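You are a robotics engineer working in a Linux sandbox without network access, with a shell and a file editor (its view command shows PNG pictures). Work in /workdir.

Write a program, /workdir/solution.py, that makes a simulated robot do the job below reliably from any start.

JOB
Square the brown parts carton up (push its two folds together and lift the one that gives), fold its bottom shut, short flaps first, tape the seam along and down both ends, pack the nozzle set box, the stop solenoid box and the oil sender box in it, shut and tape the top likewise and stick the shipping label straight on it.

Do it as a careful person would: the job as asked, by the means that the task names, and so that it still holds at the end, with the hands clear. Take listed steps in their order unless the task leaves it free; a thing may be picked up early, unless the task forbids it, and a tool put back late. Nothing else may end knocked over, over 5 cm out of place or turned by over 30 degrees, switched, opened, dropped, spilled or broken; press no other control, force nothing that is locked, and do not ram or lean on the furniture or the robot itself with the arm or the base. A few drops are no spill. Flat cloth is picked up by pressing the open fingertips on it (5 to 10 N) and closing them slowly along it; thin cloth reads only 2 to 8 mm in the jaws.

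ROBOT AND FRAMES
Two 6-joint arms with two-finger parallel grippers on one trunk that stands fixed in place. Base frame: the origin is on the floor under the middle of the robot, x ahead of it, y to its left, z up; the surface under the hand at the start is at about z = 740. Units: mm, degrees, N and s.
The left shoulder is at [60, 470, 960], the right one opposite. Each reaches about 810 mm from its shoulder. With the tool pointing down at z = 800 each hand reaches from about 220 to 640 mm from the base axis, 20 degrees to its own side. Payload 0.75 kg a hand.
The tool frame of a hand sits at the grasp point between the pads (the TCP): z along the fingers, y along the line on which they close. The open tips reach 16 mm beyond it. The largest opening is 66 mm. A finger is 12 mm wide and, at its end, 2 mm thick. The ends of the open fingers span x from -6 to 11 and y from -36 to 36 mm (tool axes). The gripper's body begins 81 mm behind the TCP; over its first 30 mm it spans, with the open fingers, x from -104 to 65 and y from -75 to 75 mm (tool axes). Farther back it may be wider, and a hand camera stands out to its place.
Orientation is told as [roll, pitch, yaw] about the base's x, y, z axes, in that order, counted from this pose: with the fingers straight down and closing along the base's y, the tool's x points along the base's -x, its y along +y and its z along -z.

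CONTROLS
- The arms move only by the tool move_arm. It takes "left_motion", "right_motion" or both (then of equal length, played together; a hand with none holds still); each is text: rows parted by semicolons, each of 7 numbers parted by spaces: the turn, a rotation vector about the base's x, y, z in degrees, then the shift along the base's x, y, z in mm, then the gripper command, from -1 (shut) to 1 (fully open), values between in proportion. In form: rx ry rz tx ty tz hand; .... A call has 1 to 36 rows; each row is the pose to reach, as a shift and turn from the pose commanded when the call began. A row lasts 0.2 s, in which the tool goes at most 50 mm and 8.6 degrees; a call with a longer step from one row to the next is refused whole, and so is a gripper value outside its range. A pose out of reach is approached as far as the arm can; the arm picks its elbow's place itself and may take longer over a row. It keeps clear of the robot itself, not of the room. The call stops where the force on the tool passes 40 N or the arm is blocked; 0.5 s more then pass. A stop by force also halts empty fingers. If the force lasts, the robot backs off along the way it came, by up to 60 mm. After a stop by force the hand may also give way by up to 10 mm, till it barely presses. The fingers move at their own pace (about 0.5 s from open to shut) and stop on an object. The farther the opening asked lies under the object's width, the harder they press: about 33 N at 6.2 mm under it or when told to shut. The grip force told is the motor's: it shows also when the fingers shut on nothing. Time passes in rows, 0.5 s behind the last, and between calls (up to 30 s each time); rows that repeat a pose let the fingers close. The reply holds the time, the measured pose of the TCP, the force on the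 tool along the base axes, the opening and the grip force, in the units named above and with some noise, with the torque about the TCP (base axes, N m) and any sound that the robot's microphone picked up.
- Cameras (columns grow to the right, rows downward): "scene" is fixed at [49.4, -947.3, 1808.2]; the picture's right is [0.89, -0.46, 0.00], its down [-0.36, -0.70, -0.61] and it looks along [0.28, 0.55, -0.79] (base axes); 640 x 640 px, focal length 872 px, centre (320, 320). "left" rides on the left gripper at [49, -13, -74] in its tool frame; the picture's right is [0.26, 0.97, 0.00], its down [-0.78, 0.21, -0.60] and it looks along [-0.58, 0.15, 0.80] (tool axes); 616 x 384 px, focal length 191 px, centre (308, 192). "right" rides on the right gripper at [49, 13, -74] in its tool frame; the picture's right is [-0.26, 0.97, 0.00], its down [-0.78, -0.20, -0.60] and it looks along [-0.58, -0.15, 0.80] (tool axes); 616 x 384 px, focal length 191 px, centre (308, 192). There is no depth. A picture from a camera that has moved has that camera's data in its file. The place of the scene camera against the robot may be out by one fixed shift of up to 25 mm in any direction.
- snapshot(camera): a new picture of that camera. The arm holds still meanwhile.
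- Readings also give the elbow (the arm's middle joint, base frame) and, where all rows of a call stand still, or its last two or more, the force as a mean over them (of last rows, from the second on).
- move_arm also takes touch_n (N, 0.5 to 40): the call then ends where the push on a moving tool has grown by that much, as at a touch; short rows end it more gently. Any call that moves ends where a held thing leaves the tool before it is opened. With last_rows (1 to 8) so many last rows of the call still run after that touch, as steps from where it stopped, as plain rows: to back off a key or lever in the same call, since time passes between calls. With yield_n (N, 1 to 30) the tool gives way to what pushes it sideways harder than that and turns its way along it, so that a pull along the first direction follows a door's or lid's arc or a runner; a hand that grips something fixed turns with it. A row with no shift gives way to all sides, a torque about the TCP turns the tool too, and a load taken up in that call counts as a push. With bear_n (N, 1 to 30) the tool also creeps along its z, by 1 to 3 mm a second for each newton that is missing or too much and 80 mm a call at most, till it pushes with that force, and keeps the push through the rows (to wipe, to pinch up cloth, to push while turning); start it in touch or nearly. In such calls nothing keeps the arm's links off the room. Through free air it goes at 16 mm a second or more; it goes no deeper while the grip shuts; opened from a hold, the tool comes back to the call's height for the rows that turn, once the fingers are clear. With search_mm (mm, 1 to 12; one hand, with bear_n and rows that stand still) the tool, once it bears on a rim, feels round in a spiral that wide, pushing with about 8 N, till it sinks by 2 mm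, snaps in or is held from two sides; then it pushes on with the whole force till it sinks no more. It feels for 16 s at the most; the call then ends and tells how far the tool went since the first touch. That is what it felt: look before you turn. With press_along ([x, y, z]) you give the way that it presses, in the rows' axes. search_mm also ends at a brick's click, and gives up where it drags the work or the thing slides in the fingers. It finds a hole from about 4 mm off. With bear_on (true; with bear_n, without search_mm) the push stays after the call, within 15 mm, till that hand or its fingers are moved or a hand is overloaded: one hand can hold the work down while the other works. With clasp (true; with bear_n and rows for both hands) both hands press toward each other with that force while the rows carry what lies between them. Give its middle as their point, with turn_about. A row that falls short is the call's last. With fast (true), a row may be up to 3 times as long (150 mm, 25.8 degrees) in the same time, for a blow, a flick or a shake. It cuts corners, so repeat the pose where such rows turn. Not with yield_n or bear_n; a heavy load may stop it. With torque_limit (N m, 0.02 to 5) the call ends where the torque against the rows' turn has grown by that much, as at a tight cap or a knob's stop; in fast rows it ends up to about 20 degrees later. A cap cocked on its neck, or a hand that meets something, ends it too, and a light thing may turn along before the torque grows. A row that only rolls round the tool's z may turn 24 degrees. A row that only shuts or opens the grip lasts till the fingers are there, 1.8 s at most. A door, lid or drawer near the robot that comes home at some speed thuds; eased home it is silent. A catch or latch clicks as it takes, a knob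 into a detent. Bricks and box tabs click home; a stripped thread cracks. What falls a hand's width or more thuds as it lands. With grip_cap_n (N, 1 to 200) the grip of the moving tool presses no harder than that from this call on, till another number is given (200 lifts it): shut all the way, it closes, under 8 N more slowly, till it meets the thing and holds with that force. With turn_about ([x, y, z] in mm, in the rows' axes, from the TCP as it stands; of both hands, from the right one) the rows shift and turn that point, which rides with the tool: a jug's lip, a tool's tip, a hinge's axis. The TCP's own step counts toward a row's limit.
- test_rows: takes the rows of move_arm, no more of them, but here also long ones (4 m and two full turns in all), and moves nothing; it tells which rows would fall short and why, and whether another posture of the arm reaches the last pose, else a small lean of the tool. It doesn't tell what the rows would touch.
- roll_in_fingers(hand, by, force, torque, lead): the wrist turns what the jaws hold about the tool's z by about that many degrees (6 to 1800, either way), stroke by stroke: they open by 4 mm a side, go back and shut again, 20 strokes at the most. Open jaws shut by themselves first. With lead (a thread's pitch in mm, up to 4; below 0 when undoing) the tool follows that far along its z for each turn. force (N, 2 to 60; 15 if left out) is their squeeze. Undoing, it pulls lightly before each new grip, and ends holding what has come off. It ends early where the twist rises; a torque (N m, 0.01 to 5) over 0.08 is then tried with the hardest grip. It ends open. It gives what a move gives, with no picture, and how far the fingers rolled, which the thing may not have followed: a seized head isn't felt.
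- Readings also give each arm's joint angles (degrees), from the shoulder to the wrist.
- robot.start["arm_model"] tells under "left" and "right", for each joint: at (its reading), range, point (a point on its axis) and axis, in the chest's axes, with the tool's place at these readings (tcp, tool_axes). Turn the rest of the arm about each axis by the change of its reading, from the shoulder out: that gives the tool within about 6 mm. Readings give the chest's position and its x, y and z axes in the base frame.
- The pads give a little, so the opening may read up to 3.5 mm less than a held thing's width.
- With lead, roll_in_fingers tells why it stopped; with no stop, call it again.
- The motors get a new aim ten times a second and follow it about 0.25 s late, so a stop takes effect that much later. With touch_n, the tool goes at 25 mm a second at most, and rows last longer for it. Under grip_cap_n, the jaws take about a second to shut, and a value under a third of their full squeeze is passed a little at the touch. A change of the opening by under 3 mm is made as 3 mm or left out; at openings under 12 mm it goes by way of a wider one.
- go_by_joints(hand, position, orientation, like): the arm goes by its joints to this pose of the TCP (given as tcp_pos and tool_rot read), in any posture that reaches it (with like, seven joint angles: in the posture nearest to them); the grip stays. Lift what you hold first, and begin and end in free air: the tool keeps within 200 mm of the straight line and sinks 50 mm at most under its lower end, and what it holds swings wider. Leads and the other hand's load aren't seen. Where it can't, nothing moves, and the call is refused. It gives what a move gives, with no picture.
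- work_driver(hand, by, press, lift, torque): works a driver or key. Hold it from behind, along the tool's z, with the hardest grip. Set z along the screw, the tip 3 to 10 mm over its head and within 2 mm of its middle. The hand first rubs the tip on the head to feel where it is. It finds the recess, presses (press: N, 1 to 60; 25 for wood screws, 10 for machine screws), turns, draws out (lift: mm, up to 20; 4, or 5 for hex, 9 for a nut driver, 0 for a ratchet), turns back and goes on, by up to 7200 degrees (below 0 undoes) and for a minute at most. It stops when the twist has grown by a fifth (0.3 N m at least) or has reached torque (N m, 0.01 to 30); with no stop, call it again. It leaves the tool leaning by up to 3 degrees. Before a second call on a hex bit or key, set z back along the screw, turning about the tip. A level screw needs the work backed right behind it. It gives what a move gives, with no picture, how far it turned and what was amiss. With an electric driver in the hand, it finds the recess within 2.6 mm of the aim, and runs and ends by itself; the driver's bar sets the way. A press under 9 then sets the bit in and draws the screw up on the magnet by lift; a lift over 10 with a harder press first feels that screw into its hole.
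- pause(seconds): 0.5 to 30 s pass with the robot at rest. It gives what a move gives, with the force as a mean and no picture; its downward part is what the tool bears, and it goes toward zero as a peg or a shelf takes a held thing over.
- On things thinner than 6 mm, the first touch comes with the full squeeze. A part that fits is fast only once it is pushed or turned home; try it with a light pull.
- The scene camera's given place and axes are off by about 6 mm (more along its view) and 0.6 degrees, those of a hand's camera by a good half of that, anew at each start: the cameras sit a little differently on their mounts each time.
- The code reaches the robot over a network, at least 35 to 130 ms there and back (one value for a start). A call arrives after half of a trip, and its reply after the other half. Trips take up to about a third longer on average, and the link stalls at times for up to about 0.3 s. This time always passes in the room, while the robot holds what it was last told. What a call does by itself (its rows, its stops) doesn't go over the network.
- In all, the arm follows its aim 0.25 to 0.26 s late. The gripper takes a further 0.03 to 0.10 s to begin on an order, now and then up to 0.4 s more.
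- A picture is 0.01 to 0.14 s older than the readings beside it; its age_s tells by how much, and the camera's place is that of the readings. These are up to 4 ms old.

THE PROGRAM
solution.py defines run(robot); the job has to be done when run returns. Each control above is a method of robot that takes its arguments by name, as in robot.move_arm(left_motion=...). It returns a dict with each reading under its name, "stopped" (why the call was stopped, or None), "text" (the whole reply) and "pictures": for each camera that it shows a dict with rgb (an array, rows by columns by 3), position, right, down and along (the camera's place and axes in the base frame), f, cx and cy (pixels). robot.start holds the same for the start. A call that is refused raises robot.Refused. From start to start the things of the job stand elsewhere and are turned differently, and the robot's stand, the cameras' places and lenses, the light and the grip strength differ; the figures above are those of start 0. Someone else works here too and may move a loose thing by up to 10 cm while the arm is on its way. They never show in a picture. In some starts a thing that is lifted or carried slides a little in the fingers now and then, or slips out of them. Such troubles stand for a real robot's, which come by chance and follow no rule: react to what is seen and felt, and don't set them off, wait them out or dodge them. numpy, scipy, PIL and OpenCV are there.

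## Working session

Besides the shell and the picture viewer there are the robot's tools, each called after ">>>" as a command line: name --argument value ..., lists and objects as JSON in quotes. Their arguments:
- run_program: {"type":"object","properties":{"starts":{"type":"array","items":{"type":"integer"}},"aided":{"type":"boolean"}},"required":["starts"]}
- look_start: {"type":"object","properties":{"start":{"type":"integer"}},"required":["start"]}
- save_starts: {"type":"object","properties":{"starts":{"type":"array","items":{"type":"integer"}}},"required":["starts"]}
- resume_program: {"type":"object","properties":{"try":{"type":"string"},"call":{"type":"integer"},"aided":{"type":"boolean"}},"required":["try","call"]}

Start 0 reads:
t: 0.0
left_tcp_pos: [354.0, 16.7, 1027.1]
left_tool_rot: [0.8, 0.5, -0.1]
left_ft_force: [-1.0, 0.0, 0.3]
left_moment: [0.01, -0.02, 0.02]
left_gripper_width: 66.0
left_finger_force: 0.0
left_joint angles: [57.0, 50.6, 0.0, 15.4, 0.1, 115.0, 56.9]
left_elbow: [207.0, 244.0, 1105.0]
right_tcp_pos: [434.9, -391.9, 988.1]
right_tool_rot: [-0.2, 0.6, 0.1]
right_ft_force: [-0.1, 0.6, -0.4]
right_moment: [-0.03, 0.02, 0.04]
right_gripper_width: 66.0
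right_finger_force: 0.0
right_joint angles: [11.8, 6.3, 0.0, 96.0, -0.1, 78.4, 11.6]
right_elbow: [149.7, -451.0, 1252.0]
chest position: [-0.0, -0.1, 960.0]
chest axes: [[1.0, 0.0, 0.0], [0.0, 1.0, 0.0], [0.0, 0.0, 1.0]]
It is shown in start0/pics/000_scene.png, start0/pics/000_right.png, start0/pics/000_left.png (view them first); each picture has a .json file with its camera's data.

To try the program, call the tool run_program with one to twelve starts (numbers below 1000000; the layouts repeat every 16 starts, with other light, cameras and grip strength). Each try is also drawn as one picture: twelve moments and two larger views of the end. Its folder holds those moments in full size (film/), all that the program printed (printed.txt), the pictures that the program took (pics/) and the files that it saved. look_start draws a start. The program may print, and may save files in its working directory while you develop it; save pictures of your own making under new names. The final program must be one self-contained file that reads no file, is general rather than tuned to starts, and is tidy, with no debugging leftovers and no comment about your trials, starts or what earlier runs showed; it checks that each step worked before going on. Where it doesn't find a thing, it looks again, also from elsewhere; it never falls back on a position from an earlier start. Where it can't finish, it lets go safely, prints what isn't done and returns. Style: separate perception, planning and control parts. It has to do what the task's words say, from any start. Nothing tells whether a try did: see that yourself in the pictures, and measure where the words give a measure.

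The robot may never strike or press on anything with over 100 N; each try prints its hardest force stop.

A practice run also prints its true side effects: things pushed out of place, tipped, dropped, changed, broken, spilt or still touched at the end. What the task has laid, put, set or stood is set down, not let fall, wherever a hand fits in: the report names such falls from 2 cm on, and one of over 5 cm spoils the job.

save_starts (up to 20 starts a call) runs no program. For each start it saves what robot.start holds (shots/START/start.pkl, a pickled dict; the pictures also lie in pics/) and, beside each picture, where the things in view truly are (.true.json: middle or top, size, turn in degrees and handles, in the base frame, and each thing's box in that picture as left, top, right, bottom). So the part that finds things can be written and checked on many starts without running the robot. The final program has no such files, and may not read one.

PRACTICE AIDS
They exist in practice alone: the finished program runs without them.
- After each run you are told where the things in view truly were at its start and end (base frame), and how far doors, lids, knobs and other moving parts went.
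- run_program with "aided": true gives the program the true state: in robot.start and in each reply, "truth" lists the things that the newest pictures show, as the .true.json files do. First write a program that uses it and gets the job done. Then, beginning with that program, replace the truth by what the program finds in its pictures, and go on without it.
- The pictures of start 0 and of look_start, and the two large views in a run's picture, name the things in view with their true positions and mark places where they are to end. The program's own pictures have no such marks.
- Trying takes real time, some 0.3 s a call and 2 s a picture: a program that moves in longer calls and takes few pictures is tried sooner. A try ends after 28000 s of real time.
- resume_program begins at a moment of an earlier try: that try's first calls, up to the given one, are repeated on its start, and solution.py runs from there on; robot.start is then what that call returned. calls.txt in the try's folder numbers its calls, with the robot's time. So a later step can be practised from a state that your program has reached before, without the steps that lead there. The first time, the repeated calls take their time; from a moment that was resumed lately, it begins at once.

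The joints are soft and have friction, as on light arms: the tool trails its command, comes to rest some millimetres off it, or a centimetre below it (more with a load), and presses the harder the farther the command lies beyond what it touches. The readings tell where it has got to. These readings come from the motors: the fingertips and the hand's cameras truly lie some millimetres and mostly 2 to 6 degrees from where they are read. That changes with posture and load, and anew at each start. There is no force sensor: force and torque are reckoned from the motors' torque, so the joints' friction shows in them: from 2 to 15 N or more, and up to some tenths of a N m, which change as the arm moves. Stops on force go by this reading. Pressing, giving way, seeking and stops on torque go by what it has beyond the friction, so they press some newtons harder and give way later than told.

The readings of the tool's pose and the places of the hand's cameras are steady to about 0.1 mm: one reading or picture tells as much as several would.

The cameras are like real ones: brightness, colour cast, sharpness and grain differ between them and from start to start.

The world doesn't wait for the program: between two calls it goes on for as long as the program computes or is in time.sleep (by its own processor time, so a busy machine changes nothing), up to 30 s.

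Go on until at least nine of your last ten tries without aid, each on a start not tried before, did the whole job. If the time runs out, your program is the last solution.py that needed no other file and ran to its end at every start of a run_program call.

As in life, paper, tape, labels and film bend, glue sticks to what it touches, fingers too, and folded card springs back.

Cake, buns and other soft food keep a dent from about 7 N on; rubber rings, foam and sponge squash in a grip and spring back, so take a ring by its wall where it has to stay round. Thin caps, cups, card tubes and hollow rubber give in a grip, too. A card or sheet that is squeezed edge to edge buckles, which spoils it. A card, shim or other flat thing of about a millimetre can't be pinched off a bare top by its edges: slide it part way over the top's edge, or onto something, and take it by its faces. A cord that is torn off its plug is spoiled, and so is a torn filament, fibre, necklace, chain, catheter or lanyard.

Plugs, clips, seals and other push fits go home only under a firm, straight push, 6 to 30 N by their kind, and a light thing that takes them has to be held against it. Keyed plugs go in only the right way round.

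```bash
cd /workdir; ls -laR . | head -50; cat start0/pics/*.json; nproc; free -g; python3 -c "import cv2, scipy, numpy; print(cv2.__version__, scipy.__version__, numpy.__version__)"
```

```text
.:
total 16
drwxr-xr-x  4 agent agent 4096 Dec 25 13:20 .
drwxr-xr-x 22 root  root  4096 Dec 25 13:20 ..
drwxr-xr-x  2 agent agent 4096 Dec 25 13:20 pics
drwxr-xr-x  3 agent agent 4096 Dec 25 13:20 start0

./pics:
total 8
drwxr-xr-x 2 agent agent 4096 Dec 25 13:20 .
drwxr-xr-x 4 agent agent 4096 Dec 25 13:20 ..

./start0:
total 12
drwxr-xr-x 3 agent agent 4096 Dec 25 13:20 .
drwxr-xr-x 4 agent agent 4096 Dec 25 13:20 ..
drwxr-xr-x 2 agent agent 4096 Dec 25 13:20 pics

./start0/pics:
total 1304
drwxr-xr-x 2 agent agent   4096 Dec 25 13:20 .
drwxr-xr-x 3 agent agent   4096 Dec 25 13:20 ..
-rw-r--r-- 1 agent agent    194 Jan  1  1970 000_left.json
-rw-r--r-- 1 agent agent 351021 Jan  1  1970 000_left.png
-rw-r--r-- 1 agent agent    197 Jan  1  1970 000_right.json
-rw-r--r-- 1 agent agent 292667 Jan  1  1970 000_right.png
-rw-r--r-- 1 agent agent    195 Jan  1  1970 000_scene.json
-rw-r--r-- 1 agent agent 664746 Jan  1  1970 000_scene.png
{"position": [306.4, 2.6, 1101.6], "right": [-0.2536, 0.9672, 0.0152], "down": [0.7803, 0.1953, 0.5941], "along": [0.5717, 0.1625, -0.8042], "f": 191.3, "cx": 308.0, "cy": 192.0, "age_s": 0.021}{"position": [386.8, -378.9, 1062.8], "right": [0.2542, 0.9672, -0.005], "down": [0.7809, -0.2022, 0.591], "along": [0.5705, -0.1541, -0.8067], "f": 191.3, "cx": 308.0, "cy": 192.0, "age_s": 0.045}{"position": [49.4, -947.3, 1808.2], "right": [0.8876, -0.4606, 0.0], "down": [-0.3632, -0.6999, -0.615], "along": [0.2833, 0.5459, -0.7885], "f": 872.4, "cx": 320.0, "cy": 320.0, "age_s": 0.038}2
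               total        used        free      shared  buff/cache   available
Mem:               3           0           3           0           0           3
Swap:              0           0           0
4.12.0 1.16.1 2.3.5
```

View /workdir/start0/pics/000_scene.png

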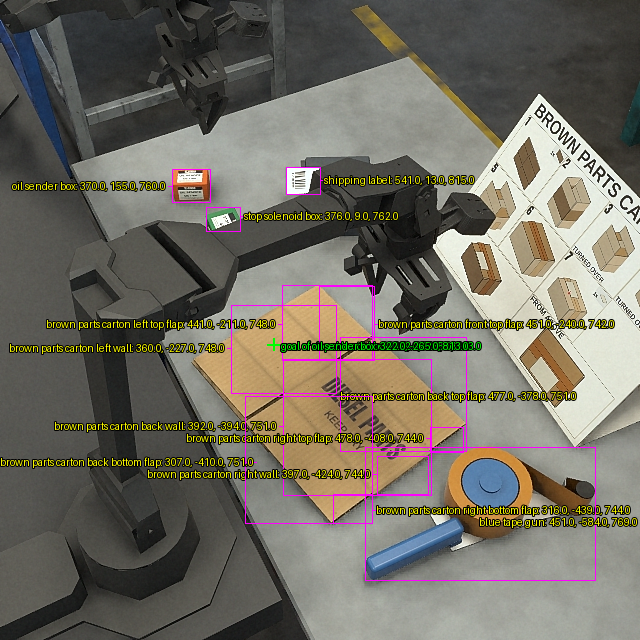

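View /workdir/start0/pics/000_left.png

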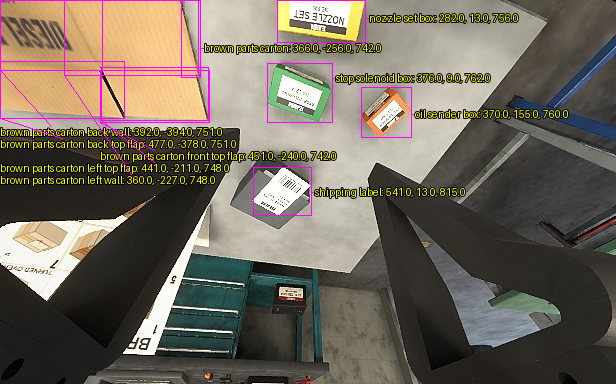

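View /workdir/start0/pics/000_right.png

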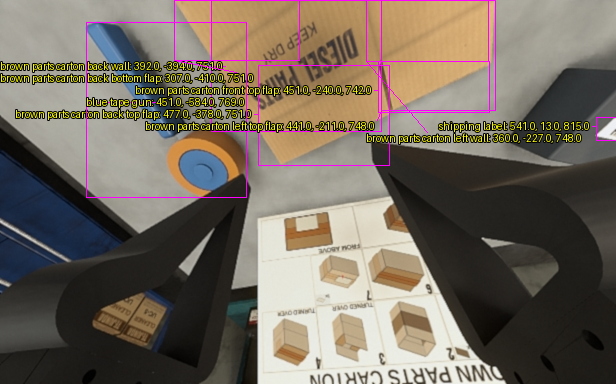

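>>> save_starts --starts '[0,1,2,3,4,5,6,7,8,9,10,11,12,13,14,15]'

```text
shots/0: start.pkl, pics/000_scene.true.json, pics/000_right.true.json, pics/000_left.true.json
shots/1: start.pkl, pics/000_scene.true.json, pics/000_right.true.json, pics/000_left.true.json
shots/2: start.pkl, pics/000_scene.true.json, pics/000_right.true.json, pics/000_left.true.json
shots/3: start.pkl, pics/000_scene.true.json, pics/000_right.true.json, pics/000_left.true.json
shots/4: start.pkl, pics/000_scene.true.json, pics/000_right.true.json, pics/000_left.true.json
shots/5: start.pkl, pics/000_scene.true.json, pics/000_right.true.json, pics/000_left.true.json
shots/6: start.pkl, pics/000_scene.true.json, pics/000_right.true.json, pics/000_left.true.json
shots/7: start.pkl, pics/000_scene.true.json, pics/000_right.true.json, pics/000_left.true.json
shots/8: start.pkl, pics/000_scene.true.json, pics/000_right.true.json, pics/000_left.true.json
shots/9: start.pkl, pics/000_scene.true.json, pics/000_right.true.json, pics/000_left.true.json
shots/10: start.pkl, pics/000_scene.true.json, pics/000_right.true.json, pics/000_left.true.json
shots/11: start.pkl, pics/000_scene.true.json, pics/000_right.true.json, pics/000_left.true.json
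shots/12: start.pkl, pics/000_scene.true.json, pics/000_right.true.json, pics/000_left.true.json
shots/13: start.pkl, pics/000_scene.true.json, pics/000_right.true.json, pics/000_left.true.json
shots/14: start.pkl, pics/000_scene.true.json, pics/000_right.true.json, pics/000_left.true.json
shots/15: start.pkl, pics/000_scene.true.json, pics/000_right.true.json, pics/000_left.true.json
```

```bash
cd /workdir; ls -R shots/0; cat shots/0/pics/000_scene.true.json; echo; python3 -c "
import pickle
d=pickle.load(open('shots/0/start.pkl','rb'))
for k,v in d.items():
    if k=='pictures':
        for c,p in v.items(): print(c,{a:(b if a!='rgb' else b.shape) for a,b in p.items()})
    else: print(k,repr(v))
"
```

```text
shots/0:
pics
start.pkl

shots/0/pics:
000_left.json
000_left.png
000_left.true.json
000_right.json
000_right.png
000_right.true.json
000_scene.json
000_scene.png
000_scene.true.json
{"time_s": 0.0, "things": [{"name": "brown parts carton", "centre": [366.0, -256.0, 742.0], "size": [200.0, 101.0, 4.0], "yaw": -79.0, "tilt": 0, "foot_top_z": [740.0, 743.0]}, {"name": "nozzle set box", "centre": [282.0, 13.0, 756.0], "size": [105.0, 40.0, 32.0], "yaw": -82.0, "tilt": 0, "foot_top_z": [740.0, 772.0]}, {"name": "brown parts carton inside", "top": [322.0, -265.0, 813.0], "size": [188.0, 128.0], "yaw": -79.0}, {"name": "stop solenoid box", "centre": [376.0, 9.0, 762.0], "size": [85.0, 50.0, 45.0], "yaw": -95.0, "tilt": 0, "foot_top_z": [740.0, 785.0], "box": [206, 207, 240, 231]}, {"name": "oil sender box", "centre": [370.0, 155.0, 760.0], "size": [60.0, 40.0, 40.0], "yaw": -25.0, "tilt": 0, "foot_top_z": [740.0, 780.0], "box": [172, 169, 210, 202]}, {"name": "shipping label", "centre": [541.0, 13.0, 815.0], "size": [62.0, 100.0, 0.0], "yaw": -116.0, "tilt": 0, "foot_top_z":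 [814.0, 816.0], "box": [286, 167, 320, 194]}, {"name": "brown parts carton back wall", "centre": [392.0, -394.0, 751.0], "moves": "turns", "axis": [-0.98, -0.19, 0.0], "pivot": [410.0, -492.0, 749.0], "now": 178.0, "shut_open": [90.0, 0.0], "box": [283, 359, 431, 495]}, {"name": "brown parts carton back top flap", "centre": [477.0, -378.0, 751.0], "handles": [[503.0, -373.0, 751.0]], "moves": "turns", "axis": [-0.19, 0.98, 0.0], "pivot": [442.0, -384.0, 751.0], "now": 0.0, "shut_open": [90.0, 0.0], "box": [340, 337, 466, 451]}, {"name": "brown parts carton right top flap", "centre": [478.0, -408.0, 744.0], "handles": [[505.0, -403.0, 744.0]], "moves": "turns", "axis": [0.19, -0.98, 0.03], "pivot": [443.0, -415.0, 744.0], "now": -0.0, "shut_open": [90.0, 0.0], "box": [430, 427, 463, 452]}, {"name": "brown parts carton right wall", "centre": [397.0, -424.0, 744.0], "moves": "turns", "axis": [-0.98, -0.19, 0.0], "pivot": [384.0, -355.0, 743.0], "now": 2.0, "shut_open": [90.0, 0.0], "box": [377, 456, 428, 494]}, {"name": "brown parts carton back bottom flap", "centre": [307.0, -410.0, 751.0], "handles": [[286.0, -447.0, 751.0]], "moves": "turns", "axis": [0.19, -0.98, 0.0], "pivot": [342.0, -403.0, 751.0], "now": 0.0, "shut_open": [90.0, 0.0], "box": [245, 396, 372, 523]}, {"name": "brown parts carton right bottom flap", "centre": [316.0, -439.0, 744.0], "handles": [[285.0, -422.0, 743.0]], "moves": "turns", "axis": [-0.19, 0.98, -0.03], "pivot": [351.0, -432.0, 744.0], "now": -0.0, "shut_open": [90.0, 0.0], "box": [333, 494, 372, 523]}, {"name": "brown parts carton front top flap", "centre": [451.0, -240.0, 742.0], "handles": [[478.0, -235.0, 742.0]], "moves": "turns", "axis": [0.19, -0.98, 0.0], "pivot": [416.0, -247.0, 742.0], "now": 0.0, "shut_open": [90.0, 0.0], "box":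 [319, 286, 374, 360]}, {"name": "blue tape gun", "centre": [451.0, -584.0, 769.0], "size": [307.0, 125.0, 58.0], "yaw": -2.0, "tilt": 0, "foot_top_z": [740.0, 798.0], "handles": [[357.0, -598.0, 769.0]], "box": [365, 447, 595, 580]}, {"name": "brown parts carton left top flap", "centre": [441.0, -211.0, 748.0], "handles": [[468.0, -206.0, 748.0]], "moves": "turns", "axis": [-0.19, 0.98, -0.03], "pivot": [406.0, -218.0, 748.0], "now": 0.0, "shut_open": [90.0, 0.0], "box": [282, 285, 372, 360]}, {"name": "brown parts carton left wall", "centre": [360.0, -227.0, 748.0], "moves": "turns", "axis": [-0.98, -0.19, 0.0], "pivot": [373.0, -295.0, 749.0], "now": 2.0, "shut_open": [90.0, 0.0], "box": [231, 305, 336, 393]}]}
stopped None
text 't: 0.0\nleft_tcp_pos: [354.0, 16.7, 1027.1]\nleft_tool_rot: [0.8, 0.5, -0.1]\nleft_ft_force: [-1.0, 0.0, 0.3]\nleft_moment: [0.01, -0.02, 0.02]\nleft_gripper_width: 66.0\nleft_finger_force: 0.0\nleft_joint angles: [57.0, 50.6, 0.0, 15.4, 0.1, 115.0, 56.9]\nleft_elbow: [207.0, 244.0, 1105.0]\nright_tcp_pos: [434.9, -391.9, 988.1]\nright_tool_rot: [-0.2, 0.6, 0.1]\nright_ft_force: [-0.1, 0.6, -0.4]\nright_moment: [-0.03, 0.02, 0.04]\nright_gripper_width: 66.0\nright_finger_force: 0.0\nright_joint angles: [11.8, 6.3, 0.0, 96.0, -0.1, 78.4, 11.6]\nright_elbow: [149.7, -451.0, 1252.0]\nchest position: [-0.0, -0.1, 960.0]\nchest axes: [[1.0, 0.0, 0.0], [0.0, 1.0, 0.0], [0.0, 0.0, 1.0]]'
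t 0.0
left_tcp_pos [354.0, 16.7, 1027.1]
left_tool_rot [0.8, 0.5, -0.1]
left_ft_force [-1.0, 0.0, 0.3]
left_moment [0.01, -0.02, 0.02]
left_gripper_width 66.0
left_finger_force 0.0
left_joint angles [57.0, 50.6, 0.0, 15.4, 0.1, 115.0, 56.9]
left_elbow [207.0, 244.0, 1105.0]
right_tcp_pos [434.9, -391.9, 988.1]
right_tool_rot [-0.2, 0.6, 0.1]
right_ft_force [-0.1, 0.6, -0.4]
right_moment [-0.03, 0.02, 0.04]
right_gripper_width 66.0
right_finger_force 0.0
right_joint angles [11.8, 6.3, 0.0, 96.0, -0.1, 78.4, 11.6]
right_elbow [149.7, -451.0, 1252.0]
chest position [-0.0, -0.1, 960.0]
chest axes [[1.0, 0.0, 0.0], [0.0, 1.0, 0.0], [0.0, 0.0, 1.0]]
scene {'position': array([  49.4, -947.3, 1808.2]), 'right': array([ 0.8876, -0.4606,  0.    ]), 'down': array([-0.3632, -0.6999, -0.615 ]), 'along': array([ 0.2833,  0.5459, -0.7885]), 'f': 872.4, 'cx': 320.0, 'cy': 320.0, 'age_s': 0.038, 'rgb': (640, 640, 3)}
right {'position': array([ 386.8, -378.9, 1062.8]), 'right': array([ 0.2542,  0.9672, -0.005 ]), 'down': array([ 0.7809, -0.2022,  0.591 ]), 'along': array([ 0.5705, -0.1541, -0.8067]), 'f': 191.3, 'cx': 308.0, 'cy': 192.0, 'age_s': 0.045, 'rgb': (384, 616, 3)}
left {'position': array([ 306.4,    2.6, 1101.6]), 'right': array([-0.2536,  0.9672,  0.0152]), 'down': array([0.7803, 0.1953, 0.5941]), 'along': array([ 0.5717,  0.1625, -0.8042]), 'f': 191.3, 'cx': 308.0, 'cy': 192.0, 'age_s': 0.021, 'rgb': (384, 616, 3)}
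arm_model {'left': {'at': [57.03, 50.58, 0.0, 15.36, 0.05, 115.01, 56.89], 'range': [[-175.0, 175.0], [-104.0, 70.0], [0.0, 0.0], [2.0, 178.0], [-175.0, 175.0], [-105.0, 126.0], [-175.0, 175.0]], 'point': [[60.0, 470.0, -48.1], [60.0, 470.0, 0.0], [60.0, 470.0, 0.0], [206.7, 243.8, 144.5], [306.1, 90.6, 226.0], [355.8, 14.0, 266.8], [354.7, 15.4, 162.1]], 'axis': [[0.0, 0.0, -1.0], [0.839, 0.5442, 0.0], [0.0, 0.0, 0.0], [0.839, 0.5442, 0.0], [-0.4969, 0.7661, -0.4077], [0.8392, 0.5439, -0.0008], [0.0097, -0.0134, 0.9999]], 'slides': [False, False, False, False, False, False, False], 'tcp': [353.9, 16.7, 67.1], 'tool_axes': [[-1.0, 0.0019, 0.009], [0.0021, 0.9999, 0.0134], [-0.0089, 0.0134, -0.9999]]}, 'right': {'at': [11.8, 6.29, 0.0, 95.99, -0.09, 78.38, 11.64], 'range': [[-175.0, 175.0], [-104.0, 70.0], [0.0, 0.0], [2.0, 178.0], [-175.0, 175.0], [-105.0, 126.0], [-175.0, 175.0]], 'point': [[60.0, -470.0, -48.0], [60.0, -470.0, 0.0], [60.0, -470.0, 0.0], [150.1, -451.2, 291.7], [341.4, -411.2, 249.1], [437.1, -391.2, 227.9], [435.9, -391.6, 123.1]], 'axis': [[0.0, 0.0, 1.0], [-0.2045, 0.9789, 0.0], [0.0, 0.0, 0.0], [-0.2045, 0.9789, 0.0], [0.9565, 0.1999, -0.2127], [-0.2049, 0.9788, -0.0015], [-0.011, -0.0039, -0.9999]], 'slides': [False, False, False, False, False, False, False], 'tcp': [434.9, -392.0, 28.1], 'tool_axes': [[-0.9999, -0.0023, 0.0102], [-0.0023, 1.0, -0.0039], [-0.0102, -0.0039, -0.9999]]}}
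```

```bash
cd /workdir; cat > /tmp/mont.py <<'E'
import pickle, numpy as np, cv2
for g in range(4):
    ims=[]
    for s in range(g*4,g*4+4):
        d=pickle.load(open(f'shots/{s}/start.pkl','rb'))
        im=d['pictures']['scene']['rgb'][:,:,::-1].copy()
        cv2.putText(im,str(s),(5,25),0,1,(0,255,255),2)
        ims.append(im)
    cv2.imwrite(f'/tmp/m{g}.png',np.vstack([np.hstack(ims[:2]),np.hstack(ims[2:])]))
import json
for s in range(16):
    d=pickle.load(open(f'shots/{s}/start.pkl','rb'))
    print('==',s,d['left_tcp_pos'],d['right_tcp_pos'],d['chest position'],d['pictures']['scene']['position'],d['pictures']['scene']['f'],d['pictures']['left']['f'])
    seen={}
    for c in ['scene','left','right']:
        for t in json.load(open(f'shots/{s}/pics/000_{c}.true.json'))['things']:
            seen[t['name']]=t
    for n,t in seen.items():
        if 'moves' in t: continue
        print('  ',n,t.get('centre',t.get('top')),t['size'],t['yaw'],t.get('handles',''))
E
python3 /tmp/mont.py
```

```text
== 0 [354.0, 16.7, 1027.1] [434.9, -391.9, 988.1] [-0.0, -0.1, 960.0] [  49.4 -947.3 1808.2] 872.4 191.3
   brown parts carton [366.0, -256.0, 742.0] [200.0, 101.0, 4.0] -79.0 
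   nozzle set box [282.0, 13.0, 756.0] [105.0, 40.0, 32.0] -82.0 
   brown parts carton inside [322.0, -265.0, 813.0] [188.0, 128.0] -79.0 
   stop solenoid box [376.0, 9.0, 762.0] [85.0, 50.0, 45.0] -95.0 
   oil sender box [370.0, 155.0, 760.0] [60.0, 40.0, 40.0] -25.0 
   shipping label [541.0, 13.0, 815.0] [62.0, 100.0, 0.0] -116.0 
   blue tape gun [451.0, -584.0, 769.0] [307.0, 125.0, 58.0] -2.0 [[357.0, -598.0, 769.0]]
== 1 [376.8, 181.4, 975.6] [333.3, -121.4, 1028.6] [-0.2, 0.1, 960.0] [ 241.2 -707.1 1440.6] 620.3 191.3
   brown parts carton [470.0, -94.0, 742.0] [200.0, 101.0, 4.0] -68.0 
   nozzle set box [361.0, 281.0, 756.0] [105.0, 40.0, 32.0] -170.0 
   brown parts carton inside [429.0, -111.0, 813.0] [188.0, 128.0] -68.0 
   stop solenoid box [346.0, 110.0, 762.0] [85.0, 50.0, 45.0] -40.0 
   oil sender box [544.0, 86.0, 760.0] [60.0, 40.0, 40.0] -159.0 
   shipping label [517.0, 198.0, 815.0] [62.0, 100.0, 0.0] -91.0 
   label feeder [550.0, 197.0, 777.0] [120.0, 118.0, 75.0] -91.0 
== 2 [434.2, 303.8, 1030.2] [275.5, -90.4, 1052.3] [0.3, 0.1, 960.0] [ -40.1  368.3 1593.8] 728.5 191.3
   brown parts carton [390.0, -63.0, 742.0] [200.0, 101.0, 4.0] -94.0 
   nozzle set box [224.0, 260.0, 756.0] [105.0, 40.0, 32.0] 66.0 
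   brown parts carton inside [346.0, -60.0, 813.0] [188.0, 128.0] -94.0 
   stop solenoid box [317.0, 104.0, 762.0] [85.0, 50.0, 45.0] -113.0 
   oil sender box [335.0, 281.0, 760.0] [60.0, 40.0, 40.0] -20.0 
   shipping label [449.0, 228.0, 815.0] [62.0, 100.0, 0.0] -58.0 
   label feeder [477.0, 245.0, 777.0] [120.0, 118.0, 75.0] -58.0 
== 3 [397.6, 235.7, 1042.1] [343.4, -86.0, 982.6] [0.1, -0.1, 960.0] [ 265.8 -579.7 1455. ] 757.2 191.3
   brown parts carton [437.0, -37.0, 742.0] [200.0, 101.0, 4.0] -67.0 
   nozzle set box [332.0, 293.0, 756.0] [105.0, 40.0, 32.0] 116.0 
   brown parts carton inside [396.0, -55.0, 813.0] [188.0, 128.0] -67.0 
   stop solenoid box [436.0, 280.0, 762.0] [85.0, 50.0, 45.0] -118.0 
   oil sender box [577.0, 84.0, 760.0] [60.0, 40.0, 40.0] 177.0 
   shipping label [570.0, 246.0, 815.0] [62.0, 100.0, 0.0] -113.0 
== 4 [340.7, 97.0, 1048.1] [422.9, -244.8, 1004.7] [-0.0, 0.1, 959.9] [ 152.8  708.8 1392.1] 764.8 191.3
   nozzle set box [404.0, 92.0, 756.0] [105.0, 40.0, 32.0] 170.0 
   brown parts carton inside [418.0, -213.0, 813.0] [188.0, 128.0] 12.0 
   stop solenoid box [458.0, 175.0, 762.0] [85.0, 50.0, 45.0] 10.0 
   oil sender box [361.0, 333.0, 760.0] [60.0, 40.0, 40.0] -40.0 
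   shipping label [583.0, 225.0, 815.0] [62.0, 100.0, 0.0] -80.0 
   blue tape gun [498.0, -456.0, 769.0] [307.0, 125.0, 58.0] -12.0 [[403.0, -454.0, 769.0]]
   label feeder [615.0, 231.0, 777.0] [120.0, 118.0, 75.0] -80.0 
== 5 [401.7, 202.5, 981.1] [282.4, -66.8, 1052.4] [0.2, 0.2, 960.1] [-183.8  476.7 1451.9] 789.9 191.3
   brown parts carton [382.0, -45.0, 742.0] [200.0, 101.0, 4.0] -88.0 
   nozzle set box [345.0, 104.0, 756.0] [105.0, 40.0, 32.0] -179.0 
   brown parts carton inside [338.0, -47.0, 813.0] [188.0, 128.0] -88.0 
   stop solenoid box [615.0, 76.0, 762.0] [85.0, 50.0, 45.0] -102.0 
   oil sender box [303.0, 340.0, 760.0] [60.0, 40.0, 40.0] 41.0 
   shipping label [485.0, 244.0, 815.0] [62.0, 100.0, 0.0] -80.0 
   label feeder [517.0, 250.0, 777.0] [120.0, 118.0, 75.0] -80.0 
== 6 [393.3, 210.6, 980.2] [274.4, -92.4, 1064.7] [0.0, -0.0, 960.0] [ 103.2 -667.6 1375.2] 879.2 191.3
   brown parts carton [398.0, -123.0, 742.0] [200.0, 101.0, 4.0] -105.0 
   nozzle set box [276.0, 141.0, 756.0] [105.0, 40.0, 32.0] 88.0 
   brown parts carton inside [355.0, -111.0, 813.0] [188.0, 128.0] -105.0 
   stop solenoid box [433.0, 67.0, 762.0] [85.0, 50.0, 45.0] 175.0 
   oil sender box [361.0, 153.0, 760.0] [60.0, 40.0, 40.0] -84.0 
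   shipping label [472.0, 214.0, 815.0] [62.0, 100.0, 0.0] -125.0 
   label feeder [500.0, 195.0, 777.0] [120.0, 118.0, 75.0] -125.0 
== 7 [365.1, 203.2, 999.7] [340.5, -95.9, 972.7] [-0.1, 0.1, 960.0] [ 269.  -658.9 1406.7] 848.7 191.3
   brown parts carton [354.0, -90.0, 742.0] [200.0, 101.0, 4.0] -110.0 
   nozzle set box [349.0, 327.0, 756.0] [105.0, 40.0, 32.0] -24.0 
   brown parts carton inside [312.0, -75.0, 813.0] [188.0, 128.0] -110.0 
   stop solenoid box [309.0, 153.0, 762.0] [85.0, 50.0, 45.0] -165.0 
   oil sender box [450.0, 103.0, 760.0] [60.0, 40.0, 40.0] -131.0 
   shipping label [478.0, 259.0, 815.0] [62.0, 100.0, 0.0] -107.0 
   label feeder [510.0, 249.0, 777.0] [120.0, 118.0, 75.0] -107.0 
== 8 [273.6, 96.6, 1059.2] [407.2, -233.6, 973.6] [-0.1, -0.1, 959.9] [ 199.1 -154.  1750.2] 692.8 191.3
   brown parts carton [405.0, -137.0, 742.0] [200.0, 101.0, 4.0] -68.0 
   nozzle set box [410.0, 57.0, 756.0] [105.0, 40.0, 32.0] 6.0 
   brown parts carton inside [363.0, -153.0, 813.0] [188.0, 128.0] -68.0 
   stop solenoid box [544.0, 20.0, 762.0] [85.0, 50.0, 45.0] -85.0 
   oil sender box [438.0, 201.0, 760.0] [60.0, 40.0, 40.0] -141.0 
   shipping label [554.0, 155.0, 815.0] [62.0, 100.0, 0.0] -80.0 
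   blue tape gun [458.0, -514.0, 769.0] [307.0, 125.0, 58.0] 10.0 [[369.0, -548.0, 769.0]]
   leaflet [787.0, -248.0, 873.0] [420.0, 193.0, 265.0] -91.0 
== 9 [331.9, 124.4, 1040.3] [363.4, -206.2, 1028.5] [-0.2, 0.1, 959.9] [ 135.1  646.3 1327.3] 847.4 191.3
   brown parts carton [313.0, -139.0, 742.0] [200.0, 101.0, 4.0] -71.0 
   nozzle set box [322.0, 168.0, 756.0] [105.0, 40.0, 32.0] -15.0 
   brown parts carton inside [271.0, -153.0, 813.0] [188.0, 128.0] -71.0 
   stop solenoid box [381.0, 261.0, 762.0] [85.0, 50.0, 45.0] -81.0 
   oil sender box [416.0, 75.0, 760.0] [60.0, 40.0, 40.0] -97.0 
   shipping label [530.0, 179.0, 815.0] [62.0, 100.0, 0.0] -70.0 
   label feeder [561.0, 190.0, 777.0] [120.0, 118.0, 75.0] -70.0 
   blue tape gun [473.0, -486.0, 769.0] [307.0, 125.0, 58.0] -13.0 [[378.0, -482.0, 769.0]]
== 10 [282.2, 67.3, 1058.4] [456.8, -383.6, 982.5] [0.0, 0.1, 960.2] [ 171.4 -847.2 1372.6] 585.9 191.3
   nozzle set box [314.0, 136.0, 756.0] [105.0, 40.0, 32.0] -58.0 
   brown parts carton inside [370.0, -197.0, 813.0] [188.0, 128.0] -91.0 
   stop solenoid box [366.0, 9.0, 762.0] [85.0, 50.0, 45.0] 155.0 
   oil sender box [564.0, -2.0, 760.0] [60.0, 40.0, 40.0] 101.0 
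   shipping label [488.0, 113.0, 815.0] [62.0, 100.0, 0.0] -56.0 
   blue tape gun [429.0, -536.0, 769.0] [307.0, 125.0, 58.0] -2.0 [[335.0, -550.0, 769.0]]
== 11 [339.1, 103.1, 1023.0] [373.6, -265.0, 1019.3] [0.1, -0.0, 960.0] [  35.2 -780.2 1903.8] 866.4 191.3
   brown parts carton [395.0, -170.0, 742.0] [200.0, 101.0, 4.0] -96.0 
   nozzle set box [367.0, 68.0, 756.0] [105.0, 40.0, 32.0] 111.0 
   brown parts carton inside [350.0, -166.0, 813.0] [188.0, 128.0] -96.0 
   stop solenoid box [570.0, -69.0, 762.0] [85.0, 50.0, 45.0] -95.0 
   oil sender box [401.0, 187.0, 760.0] [60.0, 40.0, 40.0] -180.0 
   shipping label [493.0, 115.0, 815.0] [62.0, 100.0, 0.0] -82.0 
== 12 [283.2, 63.2, 1067.5] [381.6, -303.7, 980.6] [-0.1, 0.0, 960.0] [ 246.2 -838.  1399.5] 596.7 191.3
   brown parts carton [381.0, -182.0, 742.0] [200.0, 101.0, 4.0] -68.0 
   nozzle set box [333.0, 160.0, 756.0] [105.0, 40.0, 32.0] 102.0 
   brown parts carton inside [339.0, -199.0, 813.0] [188.0, 128.0] -68.0 
   stop solenoid box [358.0, 10.0, 762.0] [85.0, 50.0, 45.0] -140.0 
   oil sender box [544.0, -42.0, 760.0] [60.0, 40.0, 40.0] 93.0 
   shipping label [458.0, 111.0, 815.0] [62.0, 100.0, 0.0] -100.0 
== 13 [445.4, 298.3, 988.2] [284.9, -54.1, 1065.8] [-0.1, -0.0, 959.8] [-365.8 -731.8 1634.5] 820.7 191.3
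   brown parts carton [337.0, -33.0, 742.0] [200.0, 101.0, 4.0] -20.0 
   nozzle set box [323.0, 403.0, 756.0] [105.0, 40.0, 32.0] 137.0 
   brown parts carton inside [322.0, -75.0, 813.0] [188.0, 128.0] -20.0 
   stop solenoid box [543.0, 161.0, 762.0] [85.0, 50.0, 45.0] -83.0 
   oil sender box [401.0, 122.0, 760.0] [60.0, 40.0, 40.0] 15.0 
   shipping label [382.0, 253.0, 815.0] [62.0, 100.0, 0.0] -98.0 
   label feeder [414.0, 249.0, 777.0] [120.0, 118.0, 75.0] -98.0 
== 14 [342.3, 92.2, 1035.6] [451.8, -360.4, 1011.2] [0.0, 0.1, 960.0] [ -116.3 -1101.9  2017.2] 879.2 191.3
   brown parts carton [485.0, -197.0, 742.0] [200.0, 101.0, 4.0] -71.0 
   nozzle set box [360.0, -23.0, 756.0] [105.0, 40.0, 32.0] -163.0 
   brown parts carton inside [443.0, -212.0, 813.0] [188.0, 128.0] -71.0 
   stop solenoid box [532.0, 26.0, 762.0] [85.0, 50.0, 45.0] -20.0 
   oil sender box [333.0, 110.0, 760.0] [60.0, 40.0, 40.0] -141.0 
   shipping label [432.0, 165.0, 815.0] [62.0, 100.0, 0.0] -108.0 
   label feeder [463.0, 155.0, 777.0] [120.0, 118.0, 75.0] -108.0 
   blue tape gun [469.0, -552.0, 769.0] [307.0, 125.0, 58.0] 17.0 [[385.0, -596.0, 769.0]]
== 15 [351.9, 38.5, 985.6] [430.2, -388.7, 1002.0] [0.1, -0.0, 960.0] [ 148.3 -760.2 1518.6] 702.7 191.3
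   brown parts carton [409.0, -259.0, 742.0] [200.0, 101.0, 4.0] -85.0 
   nozzle set box [376.0, 8.0, 756.0] [105.0, 40.0, 32.0] 160.0 
   brown parts carton inside [365.0, -263.0, 813.0] [188.0, 128.0] -85.0 
   stop solenoid box [298.0, -121.0, 762.0] [85.0, 50.0, 45.0] -98.0 
   oil sender box [360.0, 147.0, 760.0] [60.0, 40.0, 40.0] 133.0 
   shipping label [523.0, 23.0, 815.0] [62.0, 100.0, 0.0] -91.0 
   label feeder [556.0, 22.0, 777.0] [120.0, 118.0, 75.0] -91.0 
```

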